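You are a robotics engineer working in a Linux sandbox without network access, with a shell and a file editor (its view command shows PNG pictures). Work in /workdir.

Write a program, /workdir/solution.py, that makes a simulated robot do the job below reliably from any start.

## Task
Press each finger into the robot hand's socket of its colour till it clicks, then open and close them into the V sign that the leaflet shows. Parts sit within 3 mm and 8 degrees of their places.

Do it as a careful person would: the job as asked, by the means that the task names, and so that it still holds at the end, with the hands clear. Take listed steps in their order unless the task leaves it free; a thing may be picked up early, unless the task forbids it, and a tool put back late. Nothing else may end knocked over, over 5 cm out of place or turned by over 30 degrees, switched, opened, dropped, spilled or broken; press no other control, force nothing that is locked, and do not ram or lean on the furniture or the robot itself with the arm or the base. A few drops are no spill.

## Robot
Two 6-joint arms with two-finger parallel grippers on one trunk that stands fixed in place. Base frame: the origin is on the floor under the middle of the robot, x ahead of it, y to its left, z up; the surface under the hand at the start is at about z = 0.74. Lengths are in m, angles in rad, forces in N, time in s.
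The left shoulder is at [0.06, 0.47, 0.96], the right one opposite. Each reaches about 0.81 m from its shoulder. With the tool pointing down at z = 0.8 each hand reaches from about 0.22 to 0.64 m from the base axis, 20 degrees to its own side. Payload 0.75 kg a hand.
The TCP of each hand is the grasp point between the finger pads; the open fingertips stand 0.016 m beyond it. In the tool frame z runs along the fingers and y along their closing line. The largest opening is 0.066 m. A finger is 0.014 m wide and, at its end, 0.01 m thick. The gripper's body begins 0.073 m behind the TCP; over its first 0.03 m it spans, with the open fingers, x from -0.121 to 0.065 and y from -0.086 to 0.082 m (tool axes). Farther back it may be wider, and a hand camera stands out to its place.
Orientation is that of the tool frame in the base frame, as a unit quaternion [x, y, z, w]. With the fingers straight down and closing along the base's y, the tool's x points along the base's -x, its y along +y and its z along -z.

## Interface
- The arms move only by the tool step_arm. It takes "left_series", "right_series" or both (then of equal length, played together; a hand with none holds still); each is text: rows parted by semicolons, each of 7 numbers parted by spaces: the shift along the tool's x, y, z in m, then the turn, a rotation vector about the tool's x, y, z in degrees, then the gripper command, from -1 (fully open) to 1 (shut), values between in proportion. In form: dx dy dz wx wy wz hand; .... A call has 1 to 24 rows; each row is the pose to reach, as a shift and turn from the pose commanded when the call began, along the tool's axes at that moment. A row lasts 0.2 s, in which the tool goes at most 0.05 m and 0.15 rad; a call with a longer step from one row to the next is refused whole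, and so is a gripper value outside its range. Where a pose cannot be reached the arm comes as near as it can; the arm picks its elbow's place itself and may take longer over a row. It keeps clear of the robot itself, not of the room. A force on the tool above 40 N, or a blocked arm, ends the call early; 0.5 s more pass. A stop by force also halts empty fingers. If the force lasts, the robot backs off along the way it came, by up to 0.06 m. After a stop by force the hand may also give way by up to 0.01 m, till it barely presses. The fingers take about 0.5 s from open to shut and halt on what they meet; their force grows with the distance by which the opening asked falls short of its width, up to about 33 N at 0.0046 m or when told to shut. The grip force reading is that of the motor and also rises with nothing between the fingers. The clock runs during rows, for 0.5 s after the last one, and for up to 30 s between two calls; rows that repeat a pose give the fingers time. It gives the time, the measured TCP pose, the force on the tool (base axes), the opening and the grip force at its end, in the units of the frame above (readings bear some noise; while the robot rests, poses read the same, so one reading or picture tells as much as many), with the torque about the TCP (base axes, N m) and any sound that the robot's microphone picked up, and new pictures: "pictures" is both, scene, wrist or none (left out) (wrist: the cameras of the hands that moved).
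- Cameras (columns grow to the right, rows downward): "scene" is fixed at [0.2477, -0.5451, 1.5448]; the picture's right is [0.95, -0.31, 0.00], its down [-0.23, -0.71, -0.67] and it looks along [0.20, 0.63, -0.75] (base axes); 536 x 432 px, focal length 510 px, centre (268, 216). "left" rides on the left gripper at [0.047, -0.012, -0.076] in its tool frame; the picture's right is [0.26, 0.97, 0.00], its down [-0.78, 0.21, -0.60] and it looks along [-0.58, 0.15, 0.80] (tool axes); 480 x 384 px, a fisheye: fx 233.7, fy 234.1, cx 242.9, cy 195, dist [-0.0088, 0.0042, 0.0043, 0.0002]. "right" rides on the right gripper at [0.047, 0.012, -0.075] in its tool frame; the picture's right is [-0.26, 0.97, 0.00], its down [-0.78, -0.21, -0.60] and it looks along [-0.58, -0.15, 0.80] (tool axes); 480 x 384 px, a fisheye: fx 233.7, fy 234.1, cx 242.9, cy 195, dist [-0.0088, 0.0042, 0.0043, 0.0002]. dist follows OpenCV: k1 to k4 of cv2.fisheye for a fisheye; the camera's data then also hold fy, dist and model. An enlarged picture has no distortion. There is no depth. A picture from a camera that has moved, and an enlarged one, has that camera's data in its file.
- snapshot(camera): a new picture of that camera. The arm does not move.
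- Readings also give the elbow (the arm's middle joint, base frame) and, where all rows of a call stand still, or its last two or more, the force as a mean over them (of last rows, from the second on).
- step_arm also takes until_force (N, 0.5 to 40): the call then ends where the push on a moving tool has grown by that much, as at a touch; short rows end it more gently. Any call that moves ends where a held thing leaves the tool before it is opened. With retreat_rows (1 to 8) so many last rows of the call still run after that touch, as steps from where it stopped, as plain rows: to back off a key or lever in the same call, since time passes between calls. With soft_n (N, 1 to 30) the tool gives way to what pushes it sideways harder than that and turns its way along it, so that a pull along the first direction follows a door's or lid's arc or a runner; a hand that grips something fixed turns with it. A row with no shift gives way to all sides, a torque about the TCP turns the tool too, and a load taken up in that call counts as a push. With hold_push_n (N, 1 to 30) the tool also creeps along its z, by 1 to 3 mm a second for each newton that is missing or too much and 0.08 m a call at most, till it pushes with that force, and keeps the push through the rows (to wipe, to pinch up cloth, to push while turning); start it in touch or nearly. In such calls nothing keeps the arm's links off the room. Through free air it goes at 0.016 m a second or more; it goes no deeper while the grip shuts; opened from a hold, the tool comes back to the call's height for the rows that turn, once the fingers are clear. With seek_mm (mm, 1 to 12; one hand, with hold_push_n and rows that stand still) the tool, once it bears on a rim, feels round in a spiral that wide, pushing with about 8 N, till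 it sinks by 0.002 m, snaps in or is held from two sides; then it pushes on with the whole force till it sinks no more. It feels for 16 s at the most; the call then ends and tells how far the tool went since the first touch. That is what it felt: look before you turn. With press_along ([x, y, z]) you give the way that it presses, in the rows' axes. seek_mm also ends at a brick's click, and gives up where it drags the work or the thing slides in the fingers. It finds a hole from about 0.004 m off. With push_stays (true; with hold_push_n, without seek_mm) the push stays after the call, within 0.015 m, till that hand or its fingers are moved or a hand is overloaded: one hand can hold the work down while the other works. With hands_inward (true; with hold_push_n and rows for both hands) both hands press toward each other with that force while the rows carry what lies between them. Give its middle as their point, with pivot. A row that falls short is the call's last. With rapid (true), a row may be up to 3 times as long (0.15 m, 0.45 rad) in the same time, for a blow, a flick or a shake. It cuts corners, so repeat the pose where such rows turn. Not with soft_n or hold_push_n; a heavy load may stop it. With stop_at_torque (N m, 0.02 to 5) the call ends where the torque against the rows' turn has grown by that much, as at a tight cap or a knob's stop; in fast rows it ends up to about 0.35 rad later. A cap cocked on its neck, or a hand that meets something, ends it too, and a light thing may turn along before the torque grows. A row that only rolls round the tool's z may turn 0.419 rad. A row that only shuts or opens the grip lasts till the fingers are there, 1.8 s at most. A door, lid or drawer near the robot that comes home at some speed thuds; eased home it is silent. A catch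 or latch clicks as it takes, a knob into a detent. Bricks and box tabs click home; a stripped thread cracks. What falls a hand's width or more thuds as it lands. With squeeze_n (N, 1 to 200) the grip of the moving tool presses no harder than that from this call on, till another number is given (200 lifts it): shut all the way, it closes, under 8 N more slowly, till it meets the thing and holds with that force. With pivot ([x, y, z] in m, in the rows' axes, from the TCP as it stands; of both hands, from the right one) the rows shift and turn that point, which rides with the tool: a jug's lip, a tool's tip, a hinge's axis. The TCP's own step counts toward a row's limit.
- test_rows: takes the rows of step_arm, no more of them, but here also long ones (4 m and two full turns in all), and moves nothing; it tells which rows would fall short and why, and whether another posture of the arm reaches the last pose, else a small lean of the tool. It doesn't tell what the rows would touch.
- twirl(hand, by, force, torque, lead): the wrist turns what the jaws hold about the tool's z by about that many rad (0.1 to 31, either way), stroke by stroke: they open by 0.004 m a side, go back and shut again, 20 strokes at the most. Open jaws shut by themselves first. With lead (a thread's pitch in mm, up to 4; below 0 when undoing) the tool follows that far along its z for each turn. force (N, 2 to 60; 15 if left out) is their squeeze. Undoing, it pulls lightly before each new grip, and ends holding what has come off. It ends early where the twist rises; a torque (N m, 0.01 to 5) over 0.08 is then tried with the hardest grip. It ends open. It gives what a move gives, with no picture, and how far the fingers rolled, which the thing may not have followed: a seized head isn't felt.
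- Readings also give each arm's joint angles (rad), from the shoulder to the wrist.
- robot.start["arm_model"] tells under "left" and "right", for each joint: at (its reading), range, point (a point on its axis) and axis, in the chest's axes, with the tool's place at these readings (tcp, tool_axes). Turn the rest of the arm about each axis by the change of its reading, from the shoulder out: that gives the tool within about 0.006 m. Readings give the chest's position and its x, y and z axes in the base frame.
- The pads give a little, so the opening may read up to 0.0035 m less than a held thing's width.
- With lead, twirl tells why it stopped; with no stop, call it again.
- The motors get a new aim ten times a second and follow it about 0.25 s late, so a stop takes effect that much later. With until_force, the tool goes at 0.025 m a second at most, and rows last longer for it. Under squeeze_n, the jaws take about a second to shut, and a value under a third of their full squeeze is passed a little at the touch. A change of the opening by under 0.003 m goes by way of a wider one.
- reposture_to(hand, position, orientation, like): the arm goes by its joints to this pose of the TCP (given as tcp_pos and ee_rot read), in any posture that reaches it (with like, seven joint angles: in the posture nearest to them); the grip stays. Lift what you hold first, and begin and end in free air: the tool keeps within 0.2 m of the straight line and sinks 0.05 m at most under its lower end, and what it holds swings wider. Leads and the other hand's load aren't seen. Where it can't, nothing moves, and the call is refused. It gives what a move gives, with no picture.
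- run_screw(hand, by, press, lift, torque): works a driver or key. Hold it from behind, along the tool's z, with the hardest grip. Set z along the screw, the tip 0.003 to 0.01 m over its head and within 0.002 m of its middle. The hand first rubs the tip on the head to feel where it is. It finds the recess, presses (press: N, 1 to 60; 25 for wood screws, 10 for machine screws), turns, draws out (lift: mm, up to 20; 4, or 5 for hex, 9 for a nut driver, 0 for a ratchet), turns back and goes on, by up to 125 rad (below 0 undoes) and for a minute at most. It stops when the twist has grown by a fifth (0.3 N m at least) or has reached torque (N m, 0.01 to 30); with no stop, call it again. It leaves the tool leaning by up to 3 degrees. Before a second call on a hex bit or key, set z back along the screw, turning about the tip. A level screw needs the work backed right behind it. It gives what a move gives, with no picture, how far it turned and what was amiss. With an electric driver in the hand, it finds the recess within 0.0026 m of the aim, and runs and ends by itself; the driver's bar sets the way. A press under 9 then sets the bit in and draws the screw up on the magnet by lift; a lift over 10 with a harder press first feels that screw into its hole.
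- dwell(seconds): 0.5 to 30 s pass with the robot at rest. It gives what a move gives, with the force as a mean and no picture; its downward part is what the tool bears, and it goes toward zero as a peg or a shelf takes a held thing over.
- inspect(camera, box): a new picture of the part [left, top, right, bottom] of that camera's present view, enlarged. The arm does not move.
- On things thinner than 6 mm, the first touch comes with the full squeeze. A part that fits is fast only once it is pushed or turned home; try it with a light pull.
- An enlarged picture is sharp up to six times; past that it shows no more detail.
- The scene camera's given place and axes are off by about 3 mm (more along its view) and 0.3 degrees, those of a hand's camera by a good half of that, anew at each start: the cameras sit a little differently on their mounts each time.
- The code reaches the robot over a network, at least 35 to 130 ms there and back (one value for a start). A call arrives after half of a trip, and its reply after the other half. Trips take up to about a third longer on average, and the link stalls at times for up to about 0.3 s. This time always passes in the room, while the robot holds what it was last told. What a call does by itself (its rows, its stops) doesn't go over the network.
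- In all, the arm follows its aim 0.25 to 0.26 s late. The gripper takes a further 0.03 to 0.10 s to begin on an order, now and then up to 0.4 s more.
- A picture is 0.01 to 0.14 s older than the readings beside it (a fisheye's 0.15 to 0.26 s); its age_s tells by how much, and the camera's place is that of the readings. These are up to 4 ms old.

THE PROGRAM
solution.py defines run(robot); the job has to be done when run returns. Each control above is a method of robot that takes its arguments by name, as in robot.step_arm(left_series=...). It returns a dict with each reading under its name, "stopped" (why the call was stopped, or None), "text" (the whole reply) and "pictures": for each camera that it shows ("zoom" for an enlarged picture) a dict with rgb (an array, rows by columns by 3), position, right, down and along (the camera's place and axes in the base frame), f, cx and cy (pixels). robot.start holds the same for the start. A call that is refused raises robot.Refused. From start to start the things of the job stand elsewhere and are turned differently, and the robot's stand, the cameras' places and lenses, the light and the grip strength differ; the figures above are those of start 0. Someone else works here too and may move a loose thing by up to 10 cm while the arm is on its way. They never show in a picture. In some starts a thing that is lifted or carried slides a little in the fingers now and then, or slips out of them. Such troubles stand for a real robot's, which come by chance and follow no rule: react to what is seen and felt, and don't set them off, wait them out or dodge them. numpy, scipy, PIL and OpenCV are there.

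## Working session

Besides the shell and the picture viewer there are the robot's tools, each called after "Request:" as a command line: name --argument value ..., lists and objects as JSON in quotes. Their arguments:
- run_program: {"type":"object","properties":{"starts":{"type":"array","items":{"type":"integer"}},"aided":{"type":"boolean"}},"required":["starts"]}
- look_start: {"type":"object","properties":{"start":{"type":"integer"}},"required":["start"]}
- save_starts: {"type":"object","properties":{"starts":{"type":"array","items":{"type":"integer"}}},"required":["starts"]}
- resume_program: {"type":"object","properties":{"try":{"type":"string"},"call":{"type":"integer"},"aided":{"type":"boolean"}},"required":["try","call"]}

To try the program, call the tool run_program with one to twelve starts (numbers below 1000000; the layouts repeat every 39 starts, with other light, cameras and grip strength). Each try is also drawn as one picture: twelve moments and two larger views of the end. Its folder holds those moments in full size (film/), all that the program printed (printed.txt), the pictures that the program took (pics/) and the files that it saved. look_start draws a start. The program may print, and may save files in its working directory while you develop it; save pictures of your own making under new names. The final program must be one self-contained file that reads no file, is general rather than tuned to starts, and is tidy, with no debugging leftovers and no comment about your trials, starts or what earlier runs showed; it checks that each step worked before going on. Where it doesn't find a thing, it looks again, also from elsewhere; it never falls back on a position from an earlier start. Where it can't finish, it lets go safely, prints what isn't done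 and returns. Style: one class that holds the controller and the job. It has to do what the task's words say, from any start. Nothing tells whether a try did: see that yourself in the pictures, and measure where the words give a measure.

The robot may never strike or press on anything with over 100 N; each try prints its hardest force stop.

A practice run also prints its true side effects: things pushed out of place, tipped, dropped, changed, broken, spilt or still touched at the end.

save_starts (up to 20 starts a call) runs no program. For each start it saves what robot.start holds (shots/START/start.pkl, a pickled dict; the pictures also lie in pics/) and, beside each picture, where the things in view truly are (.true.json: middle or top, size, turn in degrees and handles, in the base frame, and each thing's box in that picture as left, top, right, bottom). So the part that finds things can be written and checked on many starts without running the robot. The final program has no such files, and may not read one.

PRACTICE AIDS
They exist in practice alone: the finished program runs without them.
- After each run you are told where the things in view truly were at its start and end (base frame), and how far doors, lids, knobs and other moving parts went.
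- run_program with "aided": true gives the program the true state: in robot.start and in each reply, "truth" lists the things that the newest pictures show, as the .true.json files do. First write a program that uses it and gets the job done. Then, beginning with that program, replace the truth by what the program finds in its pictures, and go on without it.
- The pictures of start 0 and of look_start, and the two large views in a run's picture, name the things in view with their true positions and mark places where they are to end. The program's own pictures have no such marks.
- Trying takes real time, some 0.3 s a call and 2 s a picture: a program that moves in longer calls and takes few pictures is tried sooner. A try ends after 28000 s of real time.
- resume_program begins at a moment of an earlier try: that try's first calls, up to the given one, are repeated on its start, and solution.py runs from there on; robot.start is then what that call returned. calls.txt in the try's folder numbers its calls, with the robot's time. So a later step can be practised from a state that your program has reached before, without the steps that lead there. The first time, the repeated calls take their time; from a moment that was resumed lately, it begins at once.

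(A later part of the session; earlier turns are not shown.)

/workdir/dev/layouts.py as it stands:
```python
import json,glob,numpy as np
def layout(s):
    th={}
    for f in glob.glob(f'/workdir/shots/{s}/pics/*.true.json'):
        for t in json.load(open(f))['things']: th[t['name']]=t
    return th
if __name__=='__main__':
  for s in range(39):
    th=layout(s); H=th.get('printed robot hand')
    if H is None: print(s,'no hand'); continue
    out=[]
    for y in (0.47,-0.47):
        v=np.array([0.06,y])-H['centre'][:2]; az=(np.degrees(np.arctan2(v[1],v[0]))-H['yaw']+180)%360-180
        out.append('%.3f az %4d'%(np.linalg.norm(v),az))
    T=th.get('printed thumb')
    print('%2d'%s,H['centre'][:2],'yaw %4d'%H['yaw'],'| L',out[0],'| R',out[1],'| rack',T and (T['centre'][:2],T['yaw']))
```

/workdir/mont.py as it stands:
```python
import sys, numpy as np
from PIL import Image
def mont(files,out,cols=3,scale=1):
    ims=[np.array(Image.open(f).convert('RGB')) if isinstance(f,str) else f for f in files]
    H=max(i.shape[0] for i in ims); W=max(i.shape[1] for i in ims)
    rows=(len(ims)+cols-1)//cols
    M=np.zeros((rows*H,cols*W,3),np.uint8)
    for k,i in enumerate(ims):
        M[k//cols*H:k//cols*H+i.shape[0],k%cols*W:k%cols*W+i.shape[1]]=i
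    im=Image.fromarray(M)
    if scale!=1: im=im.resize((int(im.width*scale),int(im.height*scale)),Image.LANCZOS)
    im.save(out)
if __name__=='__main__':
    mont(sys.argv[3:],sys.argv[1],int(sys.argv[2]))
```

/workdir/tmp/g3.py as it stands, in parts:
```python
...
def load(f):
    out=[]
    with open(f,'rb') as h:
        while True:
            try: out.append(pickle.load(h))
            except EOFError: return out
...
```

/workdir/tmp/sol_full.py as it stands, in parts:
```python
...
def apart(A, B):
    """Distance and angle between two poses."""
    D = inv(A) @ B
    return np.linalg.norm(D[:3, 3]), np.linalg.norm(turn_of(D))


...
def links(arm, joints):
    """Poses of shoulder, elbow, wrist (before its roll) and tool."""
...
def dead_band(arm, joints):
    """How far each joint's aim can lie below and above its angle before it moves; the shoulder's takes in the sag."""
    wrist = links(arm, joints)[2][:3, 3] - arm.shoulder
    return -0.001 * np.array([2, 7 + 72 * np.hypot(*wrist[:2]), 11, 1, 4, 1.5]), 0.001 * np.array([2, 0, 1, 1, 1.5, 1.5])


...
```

```bash
cd /workdir; cat dev/aid.py; cat tr.sh; cat ts.sh; ls runs | tail -12; cat dev/off.py
```

```text
"dev wrapper: tracing, overlays, truth"
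import glob as _g, sys, os, pickle, time, traceback, linecache
sys.path.insert(0,'/workdir/dev'); sys.path.insert(0,'/workdir')
_src=''.join(open(f).read() for f in sorted(_g.glob('/workdir/src/*.py')))
linecache.cache['SOL']=(len(_src),None,_src.splitlines(True),'SOL')
exec(compile(_src,'SOL','exec'))
np.set_printoptions(precision=4, suppress=True, linewidth=250)
def pr(T): return '(%s mm, %s deg)'%(np.round(T[:3,3]*1000,1),np.round(np.degrees(turn_of(T)),1))
def overlay(pic,scene,blockers=(),scale=1.25):
    e=visible_edges(pic,scene,blockers,most=3000); im=cv2.resize(pic['rgb'],None,fx=scale,fy=scale,interpolation=cv2.INTER_CUBIC)
    for p,n,c,r in zip(e.pixel,e.normal,e.channel,e.rise):
        q=(p+0.5)*scale-0.5; t=np.array([n[1],-n[0]])*1.2
        col=(0,255,255) if c!=WHITE else ((255,0,255) if r==0 else (0,255,0))
        cv2.line(im,tuple(np.round((q-t)*16).astype(int)),tuple(np.round((q+t)*16).astype(int)),col,1,cv2.LINE_AA,4)
    return im
def tilt(T): return int(round(np.degrees(np.arccos(np.clip(-T[2,2],-1,1)))))
def stilt(g):
    z=g.T[:3,2]; return int(round(np.degrees(np.arctan2(z[1] if abs(g.T[0,1])>0.7 else -z[0],-z[2]))))
def gs(o): return o.side[0].upper()+'held' if not hasattr(o.grip,'kind') else '%s%s%d%s%d'%(o.side[0].upper(),o.grip.kind[0],o.grip.part,'x' if o.grip.sideways else 'y',stilt(o.grip))
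def ps(p):
    if p is None: return 'NONE'
    out=gs(p.start); n=p.next
    while n is not None: out+='>'+gs(n); n=getattr(n,'next',None)
    return '%.1f %s'%(p.total,out)
def ss(j,o):
    if not o: return 'NONE'
    T=inv(j.frames['hand'])@o.poses[5]; z=-T[:3,2]
    return '%.1f %s t%d@%d%s %s%d %s'%(o.total,o.side[0].upper(),tilt(T),np.degrees(np.arctan2(z[1],z[0])),{SHUT:'s',OPEN:'',WIDE:'w'}[o.opening],'push' if o.family.away else 'pinch'+'yx'[int(abs(T[0,1])>0.7)],o.family.part,','.join('%d'%x for x in o.family.goal))
WORD=dict(blue='little finger',red='index finger',green='ring finger',yellow='long finger',orange='thumb')
LOG=open('trace.txt','w') if os.getcwd()!='/workdir' else sys.stdout
def log(*a): print(*a,file=LOG,flush=True)
class Spy:
    "counts calls, keeps truth"
    def __init__(s,robot):
        s.r=robot; s.start=robot.start; s.Refused=getattr(robot,'Refused',Exception); s.n=0; s.truth={}; s.note(robot.start)
    def note(s,r):
        for t in r.get('truth',[]) or []: s.truth[t['name']]=t
    def __getattr__(s,name):
        def f(**k):
            r=getattr(s.r,name)(**k); s.n+=1; s.note(r)
            extra=[l[:230] for l in r['text'].split('\n') if not l.startswith(('left_','right_','clock','chest','truth','right joints','left joints','stops so')) and 'f, cx and cy' not in l and l.strip()]
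            if name=='step_arm':
                h='left' if 'left_series' in k else 'right'
                log('  #%d t=%.0f %s rows %d p'%(s.n,r['clock'],h[0].upper(),k[h+'_series'].count(';')+1),np.array(r[h+'_tcp_pos']),'F',r[h+'_force'],'w %.1f'%(r[h+'_grip_width']*1000),'ff',r[h+'_finger_force'],*extra)
            elif extra: log('  #%d'%s.n,name,*extra)
            return r
        return f
def traced(cls,names):
    for n in names:
        def wrap(n=n,f=getattr(cls,n)):
            def g(s,*a,**k):
                log('>',n,*[x for x in a if isinstance(x,(str,int,float))],'[call %d]'%s.robot.n); s.dump(); return f(s,*a,**k)
            return g
        if hasattr(cls,n): setattr(cls,n,wrap())
class Dev(Job):
    nov=0
    def dump(s):
        if os.getcwd()=='/workdir': return
        d={k:v for k,v in s.__dict__.items() if k!='robot'}; d['now']={k:v for k,v in s.now.items() if k not in('pictures','truth')}
        d['lenses']={k:{**{a:b for a,b in p.items() if a!='gradients'},'rgb':np.zeros(p['rgb'].shape[:2]+(0,))} for k,p in s.lenses.items()}
        f='st%04d.pkl'%s.robot.n
        if not os.path.exists(f): pickle.dump((d,s.robot.truth),open(f,'wb'))
    def match(s,pictures,focus,loose,search=False):
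        s.nov+=1
        pickle.dump(dict(pictures=[{**{k:v for k,v in p.items() if k!='gradients'},'rgb':cv2.imencode('.jpg',p['rgb'],[1,96,cv2.IMWRITE_JPEG_SAMPLING_FACTOR,cv2.IMWRITE_JPEG_SAMPLING_FACTOR_444])[1]} for p in pictures],focus=focus,loose=loose,search=search,frames=s.frames,fingers=s.fingers,now={k:v for k,v in s.now.items() if k not in('pictures','truth')},truth=s.robot.truth,opening=s.opening,belief=s.belief,mounts=s.mounts,arms=s.arms),open('lk%03d.pkl'%s.nov,'wb'))
        t=time.time(); r=Job.match(s,pictures,focus,loose,search)
        cv2.imwrite('ov%03d.jpg'%s.nov,show(r)[...,::-1],[cv2.IMWRITE_JPEG_QUALITY,88])
        log('  ov%03d'%s.nov,''.join(p['eye'][0].upper() for p in pictures),'+'.join(loose),'S'*search,'share %.2f n %d'%(r.share,r.found.sum()),*['%s %.2f'%(n[:3],r.shares[n]) for n in loose if n in FINGERS],'x',' '.join('%.1f'%v for v in (r.x*r.spread)[r.spread>0]),'| err',' '.join('%.1f'%v for v in (r.error*r.spread)[r.spread>0]),'%.1fs'%(time.time()-t))
        return r
    def look(s,eyes,focus,loose,search=False):
        r=Job.look(s,eyes,focus,loose,search); side=eyes[0]
        for n in loose:
            if n in STANDS and 'printed robot hand' in s.robot.truth:
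                t=s.robot.truth['printed robot hand' if n=='hand' else 'finger holder']; T=shift(*t['centre'][:2],TABLE+STANDS[n].height)@spin(Z,t['yaw'])@shift(y=-0.008*(n=='holder'))
                E=inv(s.tool(side))@T@inv(s.frames[n])@s.tool(side)
                if search and side not in loose: log('       toolerr',side,pr(E),'q',s.joints(side).round(2))
            if n in FINGERS:
                t=[s.robot.truth.get(WORD[n]+x,{}).get('now') for x in(' link',' tip')]
                log('      ',n,s.fingers[n].on,'bends',s.fingers[n].bends.round(1),'true',t,*(['seat',pr(s.offset(n)),'peg',(carry(s.offset(n),-14*MM*Z)/MM).round(1),'T',s.true_off(n)] if 'hand' in loose and s.fingers[n].on in SIDES else []))
        return r
    def true_off(s,n):
        H,t=s.robot.truth['printed robot hand'],s.robot.truth.get(WORD[n]+(' link' if n!='orange' else ' tip'))
        return t and ((carry(inv(shift(*H['centre'][:2],0.896)@spin(Z,H['yaw'])@FINGERS[n].socket),t['pivot'])-18*MM*Z)/MM).round(0)
    def learn(s,side,name,focus):
        Job.learn(s,side,name,focus); log('       learnt',side,(s.belief[BELIEF[side]]/DEG).round(1),name,(s.belief[BELIEF[name]]/[MM,MM,DEG]).round(1),'true',[(t['centre'][:2],t['yaw']) for t in [s.robot.truth.get('printed robot hand' if name=='hand' else 'finger holder')] if t])
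    def follow(s,side,path,**k):
        q0=s.joints(side); Job.follow(s,side,path,**k); pickle.dump((side,q0,np.array(path),s.joints(side),s.robot.n),open('follows.pkl','ab'))
    def send(s,side,aims,**k):
        q0,l0=s.joints(side),s.lead[side].copy()
        try: Job.send(s,side,aims,**k)
        finally: pickle.dump((side,q0,l0,np.array(aims),s.joints(side),s.now[side+'_force'],s.robot.n,k),open('sends.pkl','ab'))
    def route(s,name,*a):
        t=time.time(); p=Job.route(s,name,*a); a or log('plan',name,ps(p),'%.0fs'%(time.time()-t)); return p
    def stroke_plan(s,name,*a):
        t=time.time(); p=Job.stroke_plan(s,name,*a); a or log('plan',name,s.fingers[name].bends.round(0),ss(s,p),'%.0fs'%(time.time()-t)); return p
    def from_truth(s):
        for side in SIDES:
            s.send(side,[s.joints(side)])
        th=s.robot.truth
        if 'printed robot hand' not in th or 'printed thumb' not in th: s.robot.snapshot(camera='scene')
        H=th['printed robot hand']; T=th['printed thumb']
        s.believe('hand',shift(*H['centre'][:2],0.896)@spin(Z,H['yaw']),4,1.5); s.believe('holder',shift(*T['centre'][:2],0.776)@spin(Z,T['yaw']),4,1.5)
        log('mounts',[pr(inv(s.reading(h))@s.reading(h)@s.mounts[h]) for h in SIDES])
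        for n,f in FINGERS.items():
            c=n in('blue','yellow')
            s.fingers[n]=SimpleNamespace(on='holder',T=f.slot@spin(X,3*c),bends=np.full(len(f.lengths),85.*c))
        s.fence_in()
traced(Dev,['travel','withdraw','park','come_near','home_in','take','check_hold','let_go','pick','pass_on','set_in','press','release','stroke','pose_finger','watch','recognise','spot_stand','spot_finger','take_stock','put_down','locate','revisit','regroup','move_hand','foresee','review'])

def replay(run,n):
    import glob
    d=pickle.load(open(sorted(glob.glob('/workdir/runs/%s*/lk%03d.pkl'%(run,n)))[0],'rb'))
    for p in d['pictures']:
        if p['rgb'].ndim<3: p['rgb']=cv2.imdecode(p['rgb'],1)
    j=Job.__new__(Job); j.frames,j.fingers,j.now,j.opening=d['frames'],d['fingers'],d['now'],d['opening']; j.belief,j.mounts,j.arms=d['belief'],d['mounts'],d['arms']
    return j,SimpleNamespace(**d)
def show(r):
    ims=[overlay(v.picture,v.build(r.x),v.blockers(r.x)) for v in r.views]; h=max(i.shape[0] for i in ims)
    return np.hstack([np.pad(i,((0,h-len(i)),(0,0),(0,0))) for i in ims])
def restore(run,n,robot=None):
    import glob
    d,truth=pickle.load(open(sorted(glob.glob('/workdir/runs/%s*/st%04d.pkl'%(run,n)))[0],'rb'))
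    j=Dev.__new__(Dev); j.__dict__.update(d); j.robot=Spy(robot) if robot else SimpleNamespace(); j.robot.n=n; j.robot.truth={**truth,**getattr(j.robot,'truth',{})}; j.nov=0
    return j
#!/bin/bash
# tr.sh RUN [from-regex]: compact trace
d=$(ls -d /workdir/runs/$1* | head -1)
grep -v '^  #.*rows.*ff [0-9.-]*$' $d/trace.txt | grep -v '^> \(travel\|park\|withdraw\|home_in\|come_near\)' | sed 's/ | err.*$//' | grep -v '^ *~*^*~*$\|aid.py\|log(' | cut -c1-${W:-200}
#!/bin/bash
# stroke summary
./tr.sh $1 | grep '^plan\|bends\|reach\|Setback\|heard\|stopped\|learnt' | sed 's/ seat.*//; s/^ *//' | awk '/^reach/{printf "  %s/%s/%s\n",$2,$4,$6; next} /bends/{sub(/^.*bends /,""); printf "%s%s", (last?"\n":""), $0; last=0; b=1; printf " ; "; next} {print "\n" $0}' | grep -v '^$' | sed 's/true //g; s/  */ /g' | cut -c1-${W:-260}
027_start63
028_start38
029_start1
029_start20
029_start21
029_start9
030_start39
030_start54
030_start56
030_start57
030_start69
030_start77
"offline world from truth"
import sys; sys.path.insert(0,'/workdir/dev')
from aid import *
from layouts import layout
from mont import mont
def truth_frames(th):
    H=th['printed robot hand']; T=th['printed thumb']
    return shift(*H['centre'][:2],0.896)@spin(Z,H['yaw']), shift(*T['centre'][:2],0.776)@spin(Z,T['yaw'])
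def world(s,cls=Job):
    j=cls(SimpleNamespace(start=pickle.load(open(f'/workdir/shots/{s}/start.pkl','rb')),n=0))
    for n,T in zip(STANDS,truth_frames(layout(s))): j.believe(n,T,4,1.5)
    for n,f in FINGERS.items():
        c=n in('blue','yellow')
        j.fingers[n]=SimpleNamespace(on='holder',T=f.slot@spin(X,3*c),bends=np.full(len(f.lengths),85.*c))
    j.fence_in(); return j
```

```bash
cd /workdir; cat > tmp/lms.py <<'E'
import sys; sys.path.insert(0,'/workdir/dev')
from aid import *
import glob
def loadall(f):
    out=[]
    with open(f,'rb') as h:
        while True:
            try: out.append(pickle.load(h))
            except EOFError: return out
for run in sorted(glob.glob('runs/029*')+glob.glob('runs/030*')+glob.glob('runs/028*')+glob.glob('runs/027*')):
    try: F=loadall(run+'/follows.pkl'); S={s[6]:s for s in loadall(run+'/sends.pkl')}
    except Exception as e: print(run,e); continue
    d0=pickle.load(open(sorted(glob.glob(run+'/st*.pkl'))[-1],'rb'))[0]
    for side in SIDES:
        arm=d0['arms'][side]; rows=[]
        for sd,q0,path,q1,n in F:
            if sd!=side or n not in S or len(path)>3: continue
            s=S[n]; d=s[3][-1]-path[-1]-s[2]; e=q1-path[-1]
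            if apart(links(arm,q0)[-1],links(arm,path[-1])[-1])[0]>0.008: continue
            rows.append((d,e,path[-1]))
        if len(rows)<5: continue
        D=np.array([r[0] for r in rows]);E=np.array([r[1] for r in rows])
        err=lambda e,q: apart(links(arm,q+e)[-1],links(arm,q)[-1])[0]*1000
        out=[]
        for mu in (0,0.1,0.2,0.35):
            sc=np.ones(6); res=[]
            for d,e,q in rows:
                e2=e+(sc-1)*d; res.append(err(e2,q)); w=np.diff(dead_band(arm,q),axis=0)[0]
                sc=np.clip(sc-mu*e2*d*sc/w**2,0.4,1.15)
            out.append('%.2f/%.2f'%(np.median(res),np.sqrt(np.mean(np.square(res)))))
        print(run[5:],side[0],len(rows),'slope',((D*E).sum(0)/(D*D).sum(0)).round(2),*out,sc.round(2))
E
OMP_NUM_THREADS=1 python tmp/lms.py
```

```text
027_start12 l 101 slope [-0.11 -0.09 -0.08 -0.3   0.11 -0.04] 1.26/2.40 1.25/2.36 1.27/2.37 1.35/2.38 [1.13 1.05 0.86 1.15 0.87 1.03]
027_start12 r 5 slope [-0.32 -0.17 -0.29  0.08  0.45 -0.98] 1.69/1.53 1.69/1.51 1.69/1.50 1.69/1.51 [1.11 1.02 1.15 0.97 0.76 1.11]
027_start38 l 20 slope [-0.28  0.03 -0.18 -0.83  0.34 -0.  ] 2.71/3.69 2.65/3.60 2.58/3.55 2.64/3.58 [0.95 0.98 1.14 1.15 0.49 0.7 ]
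027_start38 r 74 slope [-0.04 -0.    0.06 -0.58  0.04  0.09] 1.39/1.78 1.53/1.81 1.57/1.86 1.59/1.91 [1.12 1.08 1.07 1.15 1.15 1.05]
027_start40 l 50 slope [-0.3   0.11 -0.03 -0.44  0.02  0.63] 1.43/2.28 1.47/2.12 1.56/2.08 1.55/2.07 [1.15 0.9  0.89 1.15 0.77 1.07]
027_start40 r 69 slope [-0.06 -0.01 -0.06 -0.75 -0.03 -0.41] 1.35/2.15 1.57/2.28 1.52/2.40 1.53/2.54 [1.12 0.98 0.9  1.15 0.95 1.15]
027_start52 l 37 slope [-0.12 -0.02 -0.38 -0.23 -0.32 -1.13] 1.68/3.08 1.65/3.09 1.63/3.11 1.55/3.14 [1.04 1.05 1.15 1.15 1.15 1.15]
027_start52 r 70 slope [-0.14 -0.    0.04  0.99  0.46  0.85] 1.87/3.06 1.81/3.13 1.85/3.17 1.77/3.23 [1.1  0.96 1.   1.15 0.78 0.46]
027_start59 l 29 slope [-0.08 -0.06 -0.16  0.17 -0.45 -0.37] 1.04/1.88 1.08/1.85 1.08/1.84 1.00/1.84 [1.04 1.05 1.04 1.15 1.15 1.15]
027_start59 r 73 slope [ 0.1  -0.09 -0.3   0.39 -0.24  0.09] 1.28/1.72 1.26/1.57 1.22/1.55 1.21/1.57 [0.95 1.08 1.15 0.4  0.87 0.44]
027_start63 l 120 slope [-0.03  0.01 -0.01 -0.33 -0.04 -0.57] 1.27/2.11 1.26/2.13 1.27/2.15 1.30/2.18 [1.01 0.98 1.15 1.15 0.51 1.07]
027_start63 r 26 slope [-0.13  0.04  0.01  0.15  0.23  0.48] 1.74/2.38 2.09/2.36 1.92/2.37 1.91/2.40 [1.02 0.99 1.07 0.81 1.01 0.4 ]
028_start38 r 18 slope [-0.    0.05  0.06 -0.48  0.39  0.  ] 2.44/3.61 2.42/3.63 2.44/3.65 2.47/3.71 [1.03 0.94 0.9  0.73 0.42 0.48]
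029_start1 l 10 slope [-0.44 -0.01 -0.08 -1.07  0.23 -0.5 ] 1.43/2.10 1.54/2.15 1.65/2.21 1.79/2.30 [1.15 1.01 1.03 1.15 0.75 1.15]
029_start21 l 9 slope [-0.39 -0.04 -0.13 -1.55 -0.45 -0.86] 1.48/2.41 1.48/2.39 1.48/2.37 1.48/2.35 [1.15 1.03 1.15 1.15 1.15 1.15]
029_start21 r 16 slope [-0.18 -0.01 -0.14 -0.6   0.5   0.33] 1.37/1.73 1.38/1.65 1.40/1.63 1.42/1.63 [1.15 1.   1.13 1.15 0.66 0.65]
029_start9 l 12 slope [-0.46 -0.02 -0.14 -0.66 -0.77 -0.5 ] 1.21/1.64 1.21/1.64 1.32/1.64 1.46/1.67 [1.15 1.02 1.09 1.15 1.15 1.07]
029_start9 r 9 slope [-0.17 -0.11  0.15  0.25  0.88 -0.34] 2.51/2.88 2.76/2.91 3.10/2.99 3.24/3.15 [1.13 1.05 0.92 0.84 0.61 1.05]
030_start39 l 10 slope [-0.1  -0.18 -0.3  -0.28  0.21 -0.59] 1.49/2.11 1.60/2.17 1.72/2.22 1.76/2.22 [1.14 1.13 1.15 1.15 0.86 1.15]
030_start39 r 22 slope [ 0.08  0.1   0.39 -0.    0.36  0.11] 2.23/2.85 2.30/2.95 2.44/3.05 2.34/3.08 [1.02 0.87 0.56 0.69 0.56 0.64]
030_start54 l 46 slope [-0.16 -0.   -0.06 -0.48  0.35  0.09] 0.84/1.52 0.84/1.52 0.88/1.52 0.93/1.54 [1.15 0.98 1.01 1.01 0.58 1.12]
030_start54 r 78 slope [ 0.19 -0.06 -0.06 -0.3   0.21 -0.28] 1.61/2.07 1.65/2.04 1.65/2.11 1.72/2.20 [1.13 1.11 0.92 0.71 0.71 0.75]
030_start56 l 67 slope [-0.36 -0.02  0.08 -0.56 -0.34 -0.48] 1.02/1.53 1.00/1.51 1.02/1.52 1.02/1.54 [1.15 1.02 0.91 0.48 1.15 0.4 ]
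030_start56 r 26 slope [-0.19  0.08  0.05 -0.75  0.13 -0.71] 1.47/2.85 1.47/2.62 1.46/2.53 1.59/2.46 [1.13 0.95 0.9  1.1  0.8  1.15]
030_start57 l 28 slope [-0.37 -0.12  0.03 -0.08 -0.38  0.26] 1.26/1.65 1.19/1.61 1.19/1.60 1.23/1.61 [1.15 1.11 1.08 0.76 1.06 1.15]
030_start57 r 103 slope [-0.21 -0.05  0.01 -0.09  0.22  0.22] 1.35/1.85 1.34/1.84 1.32/1.86 1.35/1.89 [1.15 1.04 0.89 0.68 0.69 0.43]
030_start69 l 95 slope [ 0.09 -0.03 -0.02 -0.23 -0.2  -0.16] 1.25/1.95 1.23/1.96 1.24/1.95 1.24/1.96 [0.75 1.03 1.02 1.15 0.84 1.13]
030_start69 r 42 slope [-0.08  0.    0.18 -0.09  0.    0.52] 1.44/2.02 1.41/1.95 1.32/1.95 1.38/1.97 [1.02 1.06 0.75 0.4  0.65 0.4 ]
030_start77 l 20 slope [-0.17 -0.12 -0.01 -0.51 -0.71 -0.2 ] 1.10/1.82 1.04/1.86 1.00/1.89 1.05/1.96 [1.14 1.06 1.   1.15 1.15 0.76]
030_start77 r 99 slope [ 0.08 -0.03  0.19  0.82  0.3   0.58] 1.21/2.04 1.18/1.95 1.21/1.96 1.20/2.00 [1.01 1.08 0.85 1.15 0.87 1.15]
```

```bash
cd /workdir; W=170 ./tr.sh 030_start39 | grep -n 'plan\|^> pick\|^> take \|SETBACK\|Setback\|heard' | head -20; grep -n '^> pick' -A60 runs/030_start39/trace.txt | cut -c1-170 | head -90
```

```text
49:plan blue 5.3 Rk0x-10>Le2x50 2s
50:> pick blue [call 46]
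51:> take blue right [call 48]
75:plan blue 3.5 Rheld>Le2x51 1s
77:  #93 t=263 R rows 21 p [ 0.389  -0.0162  0.9756] F [2.9, 7.8, -1.5] w 18.8 ff 27.0 heard: thud, thud, thud
82:> take blue left [call 95]
98:plan blue 0.7 Lheld 0s
125:  #153 t=365 L rows 3 p [0.3451 0.1667 0.8749] F [-3.1, -1.7, 9.0] w 16.2 ff 27.1 heard: snap
130:plan yellow 6.4 Rk1x-5>Le2x80 2s
131:> pick yellow [call 159]
132:> take yellow right [call 162]
135:SETBACK Traceback (most recent call last):
140:    raise Setback("the %s camera doesn't find the %s" % (eyes[0], " and ".join(loose)))
141:aid.Setback: the right camera doesn't find the holder
398:SETBACK Traceback (most recent call last):
402:    raise Setback("the %s is nowhere to be seen" % name)
403:aid.Setback: the holder is nowhere to be seen
660:SETBACK Traceback (most recent call last):
664:    raise Setback("the %s is nowhere to be seen" % name)
665:aid.Setback: the holder is nowhere to be seen
99:> pick blue [call 46]
100-> park left [call 46]
101-> travel left [call 46]
102-  #47 t=197 L rows 21 p [0.3455 0.362  1.0723] F [5.7, -2.2, 2.5] w 65.8 ff 0.1
103-  #48 t=199 L rows 9 p [0.3112 0.4374 1.101 ] F [5.5, -1.0, 2.7] w 65.8 ff 0.0
104-> take blue right [call 48]
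105-  #49 t=200 R rows 2 p [ 0.3042 -0.454   1.1026] F [-1.1, 0.5, -1.8] w 29.1 ff 0.0
106-> come_near right holder [call 49]
107-> travel right [call 49]
108-  #50 t=206 R rows 21 p [ 0.4389 -0.2895  1.0325] F [-5.3, -3.1, -1.5] w 29.1 ff 0.0
109-  #51 t=211 R rows 21 p [ 0.4263 -0.0811  0.904 ] F [-6.5, -7.6, -0.9] w 29.1 ff 0.1
110-  #52 t=212 R rows 4 p [ 0.4321 -0.0651  0.842 ] F [-4.0, -7.0, 0.7] w 29.1 ff 0.1
111-  ov022 R holder S share 0.81 n 1729 x 0.2 -0.4 0.1 -3.2 -1.0 -1.3 | err 0.2 0.1 0.1 0.1 0.1 0.2 1.4s
112-       toolerr right ([-5.3 -9.9 -0.4] mm, [-0.1  0.5  0.2] deg) q [ 0.87  0.94  0.79 -0.1   1.56  0.3 ]
113-       learnt right [-0.1 -0.2  0.   1.7  2.2  0.6] holder [ 466.6 -163.2  -55.7] true [([0.482, -0.164], -56.0)]
114-  #54 t=215 R rows 3 p [ 0.4256 -0.0757  0.8382] F [7.9, 10.5, -1.5] w 29.1 ff 0.1
115-  ov023 R holder  share 0.76 n 1343 x -0.2 0.2 -0.2 -0.1 -0.4 0.4 | err 0.2 0.2 0.1 0.1 0.1 0.3 0.5s
116-  #56 t=217 R rows 3 p [ 0.4233 -0.0797  0.8205] F [-3.2, -3.0, 1.3] w 29.1 ff 0.1
117-  ov024 R holder  share 0.78 n 1340 x -0.2 -0.0 0.2 -0.0 -0.1 -0.6 | err 0.2 0.2 0.1 0.1 0.1 0.2 0.3s
118-  ov025 R holder+blue  share 0.81 n 1393 blu 0.78 x -0.3 -0.2 -0.1 0.2 0.1 -0.5 -0.1 0.3 0.1 -0.0 -0.2 0.5 0.0 -0.4 | err 0.3 0.3 0.1 0.3 0.3 0.4 1.1 0.6 0.3 0.4 0.3 
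119-       blue holder bends [85.  84.6] true [85.0, 85.0]
120-> home_in right 0.001 [call 58]
121-  #59 t=219 R rows 2 p [ 0.4258 -0.0782  0.8184] F [-6.6, -8.9, 1.0] w 29.1 ff 0.0
122-  #60 t=220 R rows 2 p [ 0.426  -0.0771  0.817 ] F [-6.5, -7.9, 0.0] w 29.1 ff 0.1
123-  #61 t=221 R rows 2 p [ 0.4242 -0.078   0.8156] F [5.0, 6.8, -0.6] w 29.1 ff 0.0
124-  #62 t=222 R rows 2 p [ 0.4242 -0.0789  0.8154] F [4.0, 4.8, -3.2] w 29.1 ff 0.1
125-  ov026 R holder+blue  share 0.79 n 1433 blu 0.77 x -0.3 -0.2 -0.2 -0.0 -0.2 -0.2 -0.4 0.2 0.1 -0.0 -0.1 0.3 0.1 -0.1 | err 0.2 0.3 0.1 0.3 0.3 0.3 1.0 0.5 0.3 0.4 0.
126-       blue holder bends [85.1 84.5] true [85.0, 85.0]
127-  #64 t=224 R rows 2 p [ 0.4257 -0.0793  0.8172] F [-6.0, -7.2, 0.7] w 29.1 ff 0.1
128-  #65 t=225 R rows 2 p [ 0.4252 -0.0773  0.8177] F [-7.4, -8.8, 0.3] w 29.1 ff 0.1
129-  #66 t=226 R rows 2 p [ 0.4249 -0.0781  0.8171] F [5.1, 5.6, -0.7] w 29.1 ff 0.1
130-  ov027 R holder+blue  share 0.77 n 1393 blu 0.75 x 0.0 -0.3 -0.1 0.0 0.2 -0.3 -0.1 0.2 0.2 0.0 -0.1 0.3 0.2 0.1 | err 0.2 0.3 0.1 0.3 0.2 0.3 1.0 0.5 0.3 0.3 0.3 0.5
131-       blue holder bends [85.2 84.6] true [85.0, 85.0]
132-> home_in right 0.001 [call 67]
133-  #68 t=228 R rows 5 p [ 0.4255 -0.0814  0.7995] F [0.0, 0.0, 1.9] w 29.1 ff 0.0
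134-  #69 t=229 R rows 2 p [ 0.4227 -0.082   0.7964] F [6.6, 8.4, -1.5] w 29.1 ff 0.1
135-  #70 t=230 R rows 2 p [ 0.4259 -0.0805  0.8042] F [-1.0, -0.9, -4.1] w 29.1 ff 0.0
136-  #71 t=231 R rows 2 p [ 0.422  -0.0834  0.7963] F [2.3, 1.8, 2.5] w 29.1 ff 0.0
137-  ov028 R holder+blue  share 0.76 n 1205 blu 0.70 x 0.3 0.6 0.2 -0.4 0.3 0.4 0.2 -0.9 -0.2 -0.1 0.0 -0.3 1.3 0.3 | err 0.3 0.3 0.2 0.3 0.3 0.3 0.9 0.5 0.3 0.4 0.2 0.4
138-       blue holder bends [86.5 84.9] true [85.0, 85.0]
139-  #73 t=233 R rows 2 p [ 0.423  -0.0817  0.7987] F [-8.2, -9.1, 0.2] w 29.1 ff 0.0
140-  #74 t=234 R rows 2 p [ 0.4257 -0.0795  0.7985] F [-7.1, -8.7, 1.4] w 29.1 ff 0.1
141-  #75 t=235 R rows 2 p [ 0.4248 -0.0817  0.801 ] F [7.9, 9.7, -2.1] w 29.1 ff 0.0
142-  #76 t=236 R rows 2 p [ 0.4247 -0.0809  0.7969] F [-4.7, -4.7, 0.9] w 29.1 ff 0.1
143-  ov029 R holder+blue  share 0.79 n 1391 blu 0.66 x -0.1 0.0 0.2 0.3 -0.4 0.2 -0.2 0.2 0.1 -0.3 0.1 -0.1 -0.1 -0.5 | err 0.2 0.2 0.1 0.2 0.2 0.2 0.8 0.5 0.3 0.3 0.2 0
144-       blue holder bends [86.4 84.4] true [85.0, 85.0]
145-  #78 t=237 R rows 2 p [ 0.4228 -0.081   0.8027] F [5.2, 7.3, -2.3] w 29.1 ff 0.0
146-  #79 t=238 R rows 2 p [ 0.4259 -0.0829  0.7964] F [-6.7, -8.5, 1.3] w 29.1 ff 0.0
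147-  #80 t=239 R rows 2 p [ 0.4238 -0.0807  0.8015] F [8.1, 8.3, -3.5] w 29.1 ff 0.1
148-  #81 t=240 R rows 2 p [ 0.4245 -0.0804  0.8005] F [1.9, 2.5, 1.7] w 29.1 ff 0.1
149-  ov030 R holder+blue  share 0.81 n 1444 blu 0.72 x 0.2 0.2 -0.1 0.4 -0.2 0.0 0.2 -0.1 0.0 -0.3 -0.1 0.1 0.3 -0.4 | err 0.2 0.3 0.1 0.2 0.2 0.2 0.9 0.5 0.3 0.3 0.2 0.
150-       blue holder bends [86.7 84. ] true [85.0, 85.0]
151-  #83 t=242 R rows 2 p [ 0.4229 -0.0835  0.797 ] F [2.1, 1.8, 1.4] w 29.1 ff 0.1
152-  #84 t=243 R rows 2 p [ 0.4251 -0.0816  0.7973] F [-7.0, -8.4, 1.2] w 29.1 ff 0.1
153-  #85 t=244 R rows 2 p [ 0.4249 -0.0807  0.8044] F [8.2, 10.0, -1.6] w 29.1 ff 0.0
154-  #86 t=245 R rows 2 p [ 0.4234 -0.083   0.7961] F [-7.4, -7.5, 1.0] w 29.1 ff 0.0
155-  ov031 R holder+blue  share 0.74 n 1203 blu 0.67 x 0.2 0.2 0.1 -0.5 0.1 0.3 0.2 -0.5 -0.2 0.1 0.1 -0.3 -0.0 0.1 | err 0.3 0.3 0.1 0.3 0.3 0.2 0.8 0.5 0.3 0.4 0.2 0.4
156-       blue holder bends [86.7 84.1] true [85.0, 85.0]
157-  #88 t=247 R rows 2 p [ 0.4228 -0.0823  0.7961] F [-0.6, 0.1, 4.5] w 19.1 ff 27.1
158-  #89 t=248 R rows 6 p [ 0.4223 -0.0829  0.8161] F [0.5, -0.2, -8.7] w 18.8 ff 26.9
159-> withdraw right [call 89]
--
273:> pick yellow [call 159]
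274-> park left [call 159]
275-> travel left [call 159]
276-  #160 t=378 L rows 21 p [0.3522 0.3521 0.9922] F [0.0, -1.1, -4.3] w 29.4 ff 0.0
277-  #161 t=383 L rows 21 p [0.3146 0.4339 1.0925] F [0.8, -0.2, -4.1] w 29.4 ff 0.0
278-  #162 t=384 L rows 3 p [0.3106 0.4383 1.1022] F [1.6, -0.3, -3.9] w 29.4 ff 0.1
279-> take yellow right [call 162]
280-  #163 t=386 R rows 2 p [0.4148 0.0464 0.9677] F [-0.3, -0.8, 0.8] w 28.7 ff 0.0
281-> come_near right holder [call 163]
282-> travel right [call 163]
283-  #164 t=394 R rows 21 p [ 0.4976 -0.1806  0.9484] F [8.6, 5.8, -0.7] w 28.7 ff 0.1
284-  #165 t=398 R rows 17 p [ 0.4628 -0.2553  0.8561] F [1.5, 1.4, 3.2] w 28.7 ff 0.0
285-  ov058 R holder S share 0.06 n 45 x 0.3 -0.3 0.7 -1.8 17.8 -0.1 | err 1.6 1.8 1.4 1.5 1.1 2.8 0.8s
286-  ov059 R holder S share 0.09 n 55 x -1.9 -7.9 4.7 -26.2 25.7 48.1 | err 1.8 1.6 0.7 1.0 1.0 1.5 1.5s
287-SETBACK Traceback (most recent call last):
288-  File "SOL", line 1620, in come_near
289-    self.look([side], carry(base, focus), {anchor: (3, 7)}, search=True)
290-    ~~~~~~~~~^^^^^^^^^^^^^^^^^^^^^^^^^^^^^^^^^^^^^^^^^^^^^^^^^^^^^^^^^^^
291-  File "/workdir/dev/aid.py", line 71, in look
292-    r=Job.look(s,eyes,focus,loose,search); side=eyes[0]
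293-  File "SOL", line 1471, in look
294-    raise Setback("the %s camera doesn't find the %s" % (eyes[0], " and ".join(loose)))
295-aid.Setback: the right camera doesn't find the holder
296-
297-> regroup [call 166]
298-> withdraw right [call 166]
299-  #167 t=402 R rows 2 p [ 0.4616 -0.2546  0.8546] F [0.9, 0.0, 1.7] w 65.7 ff 0.0
300-> withdraw left [call 167]
```

```bash
cd /workdir; cat > tmp/lms2.py <<'E'
import sys; sys.path.insert(0,'/workdir/dev')
from aid import *
import glob
def loadall(f):
    out=[]
    with open(f,'rb') as h:
        while True:
            try: out.append(pickle.load(h))
            except EOFError: return out
ALL={}
for run in sorted(glob.glob('runs/029*')+glob.glob('runs/030*')+glob.glob('runs/028*')+glob.glob('runs/027*')):
    try: F=loadall(run+'/follows.pkl'); S={s[6]:s for s in loadall(run+'/sends.pkl')}
    except Exception as e: print(run,e); continue
    d0=pickle.load(open(sorted(glob.glob(run+'/st*.pkl'))[-1],'rb'))[0]
    for side in SIDES:
        arm=d0['arms'][side]; rows=[]
        for sd,q0,path,q1,n in F:
            if sd!=side or n not in S: continue
            s=S[n]; d=s[3][-1]-path[-1]-s[2]; e=q1-path[-1]
            dist=apart(links(arm,q0)[-1],links(arm,path[-1])[-1])[0]
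            rows.append((d,e,path[-1],dist,s))
        err=lambda e,q: apart(links(arm,q+e)[-1],links(arm,q)[-1])[0]*1000
        out=[]
        for mu,top in ((0,1),(0.3,1),(0.6,1),(0.9,1),(0.3,1.15),(0.6,1.15)):
            sc=np.ones(6); res=[]
            for d,e,q,dist,s in rows:
                if dist>0.06: sc=np.ones(6); continue
                e2=e+(sc-1)*d; w=np.diff(dead_band(arm,q),axis=0)[0]
                if dist<0.008:
                    res.append(err(e2,q))
                    sc[:3]=np.clip(sc-mu*e2*d*sc/w**2,0.4,top)[:3]
            ALL.setdefault((mu,top),[]).extend(res)
            out.append('%.2f/%.2f'%(np.median(res),np.sqrt(np.mean(np.square(res)))) if res else '')
        if len(res)>15: print(run[5:],side[0],len(res),*out)
for k,v in ALL.items(): print(k,np.percentile(v,[50,75,90,97]).round(2))
E
OMP_NUM_THREADS=1 python tmp/lms2.py
cat > tmp/lms3.py <<'E'
exec(open('/workdir/tmp/lms.py').read().split('for run in')[0])
run='runs/030_start39'
F=loadall(run+'/follows.pkl'); S={s[6]:s for s in loadall(run+'/sends.pkl')}
for sd,q0,path,q1,n in F:
    if 58<n<90:
        s=S[n]; print(n,'want',((path[-1]-q0)*1000).round(1)[:3],'dlead',((s[3][-1]-path[-1]-s[2])*1000).round(1)[:3],'got',((q1-q0)*1000).round(1)[:3])
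E
python tmp/lms3.py
```

```text
027_start12 l 119 1.25/2.34 1.26/2.35 1.31/2.36 1.32/2.38 1.21/2.32 1.29/2.35
027_start38 l 20 2.71/3.69 2.68/3.71 2.94/3.76 2.96/3.81 2.59/3.64 2.77/3.78
027_start38 r 74 1.39/1.78 1.54/1.83 1.57/1.91 1.61/1.99 1.62/1.87 1.62/1.99
027_start40 l 61 1.41/2.37 1.48/2.21 1.48/2.20 1.48/2.23 1.45/2.22 1.48/2.22
027_start40 r 70 1.47/2.17 1.60/2.31 1.62/2.46 1.65/2.56 1.59/2.32 1.62/2.58
027_start52 l 37 1.68/3.08 1.58/3.12 1.58/3.14 1.50/3.14 1.58/3.11 1.58/3.13
027_start52 r 82 1.68/2.89 1.75/3.01 1.88/3.07 1.94/3.09 1.69/3.03 1.83/3.11
027_start59 l 29 1.04/1.88 1.04/1.97 1.04/2.07 1.04/2.18 1.04/1.87 1.01/1.94
027_start59 r 87 1.25/1.66 1.27/1.67 1.28/1.69 1.29/1.70 1.28/1.64 1.28/1.64
027_start63 l 139 1.14/2.02 1.17/2.02 1.24/2.06 1.24/2.12 1.17/2.04 1.25/2.10
027_start63 r 26 1.74/2.38 2.04/2.43 2.12/2.48 2.22/2.54 2.04/2.43 2.14/2.50
028_start38 r 18 2.44/3.61 2.39/3.67 2.39/3.70 2.47/3.76 2.45/3.70 2.51/3.79
029_start21 r 16 1.37/1.73 1.37/1.72 1.37/1.72 1.37/1.71 1.37/1.72 1.37/1.76
030_start39 r 22 2.23/2.85 2.69/2.87 2.12/2.80 2.24/2.96 2.71/3.20 2.25/3.16
030_start54 l 56 0.92/1.59 0.95/1.62 0.95/1.64 0.95/1.64 0.92/1.63 0.95/1.65
030_start54 r 79 1.59/2.06 1.59/2.14 1.67/2.24 1.71/2.30 1.62/2.14 1.71/2.29
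030_start56 l 74 1.00/1.52 0.96/1.49 0.99/1.49 1.03/1.51 1.00/1.49 1.00/1.48
030_start56 r 26 1.47/2.85 1.61/2.64 1.32/2.68 1.53/2.77 1.61/2.64 1.45/2.70
030_start57 l 36 1.26/1.60 1.24/1.64 1.27/1.68 1.27/1.72 1.21/1.72 1.22/1.86
030_start57 r 108 1.33/1.82 1.32/1.85 1.34/1.90 1.44/1.96 1.31/1.83 1.33/1.90
030_start69 l 104 1.17/1.87 1.13/1.88 1.15/1.91 1.16/1.94 1.10/1.88 1.17/1.92
030_start69 r 42 1.44/2.02 1.49/1.92 1.59/1.94 1.67/2.03 1.40/1.93 1.57/1.97
030_start77 l 20 1.10/1.82 1.00/1.86 0.97/1.92 0.97/2.01 1.03/1.85 0.97/1.91
030_start77 r 109 1.20/1.99 1.21/1.97 1.22/2.03 1.26/2.09 1.20/1.99 1.21/2.06
(0, 1) [1.32 2.12 3.33 5.1 ]
(0.3, 1) [1.33 2.14 3.4  5.13]
(0.6, 1) [1.36 2.18 3.46 5.28]
(0.9, 1) [1.38 2.25 3.53 5.32]
(0.3, 1.15) [1.34 2.14 3.46 5.33]
(0.6, 1.15) [1.35 2.2  3.53 5.65]
59 want [-0.   7.5 -1.8] dlead [-0.   0.  -9.8] got [ 0.4  3.7 -0.4]
60 want [-0.4  3.8 -1.4] dlead [-0.  0. -0.] got [-0.1  6.8 -8.7]
61 want [-0.3 -3.   7.2] dlead [ -0. -24.  12.] got [ 0.1 -0.9  6.9]
62 want [-0.5 -2.1  0.4] dlead [ -0.  -16.6   0. ] got [ 0.1 -0.5  2.1]
64 want [  0.1   4.1 -12. ] dlead [  1.   32.4 -12. ] got [-0.4 -1.5 -3. ]
65 want [ 0.5  5.6 -9. ] dlead [ 3.   8.2 -0. ] got [  1.4   8.  -17.5]
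66 want [-0.9 -2.5  8.5] dlead [ -4.  -19.8  12. ] got [-0.3 -0.3  2.9]
68 want [-3.8  6.6 49.7] dlead [-0.  19.8  0. ] got [-5.6  9.6 42. ]
69 want [ 1.8 -3.   7.7] dlead [  4.  -23.8   0. ] got [ 3.6 -0.1 11.7]
70 want [-1.7 -2.9 -4.1] dlead [ -4.  -23.2 -12. ] got [ -2.7 -10.8  -7.7]
71 want [1.  7.9 3.6] dlead [ 4.  46.9 12. ] got [ 2.2  0.6 27.6]
73 want [  1.6  11.2 -31.5] dlead [  0.   0. -12.] got [  2.3  11.2 -29.5]
74 want [-0.8  0.  -2. ] dlead [-4.  0. -0.] got [ -0.4  12.5 -24. ]
75 want [ -0.3 -12.5  22. ] dlead [ -0.  -47.1  12. ] got [ -0.5 -20.4  30.8]
76 want [ 0.1  7.9 -8.8] dlead [  1.1  47.1 -12. ] got [ -0.7  22.3 -28.5]
78 want [ -0.4 -11.6  14.2] dlead [ -1.1 -47.2  12. ] got [  0.3 -22.7  22.8]
79 want [-0.7 11.1 -8.6] dlead [ -0.   47.1 -12. ] got [ -3.6  18.2 -12.3]
80 want [ 2.9 -7.2  3.7] dlead [  4.  -47.2  12. ] got [  4.2 -12.1   4.9]
81 want [-1.3  4.9 -1.2] dlead [-4.  39.4 -9.5] got [0.2 1.4 0.7]
83 want [-2.6  0.6  2.9] dlead [-0.   5.1  9.5] got [-2.2  0.2 12.8]
84 want [-0.5  0.5 -9.9] dlead [ -0.    2.7 -12. ] got [ -0.8  12.  -24.7]
85 want [  0.3 -11.5  14.8] dlead [  2.6 -47.1  12. ] got [ -0.2 -25.7  23.4]
86 want [ 0.5 14.2 -8.6] dlead [  1.4  47.  -12. ] got [ 0.3 17.1 -2.5]
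89 want [  0.  -37.2 -18.6] dlead [  0.  -47.1  -0. ] got [ -0.8 -19.2 -31.3]
```

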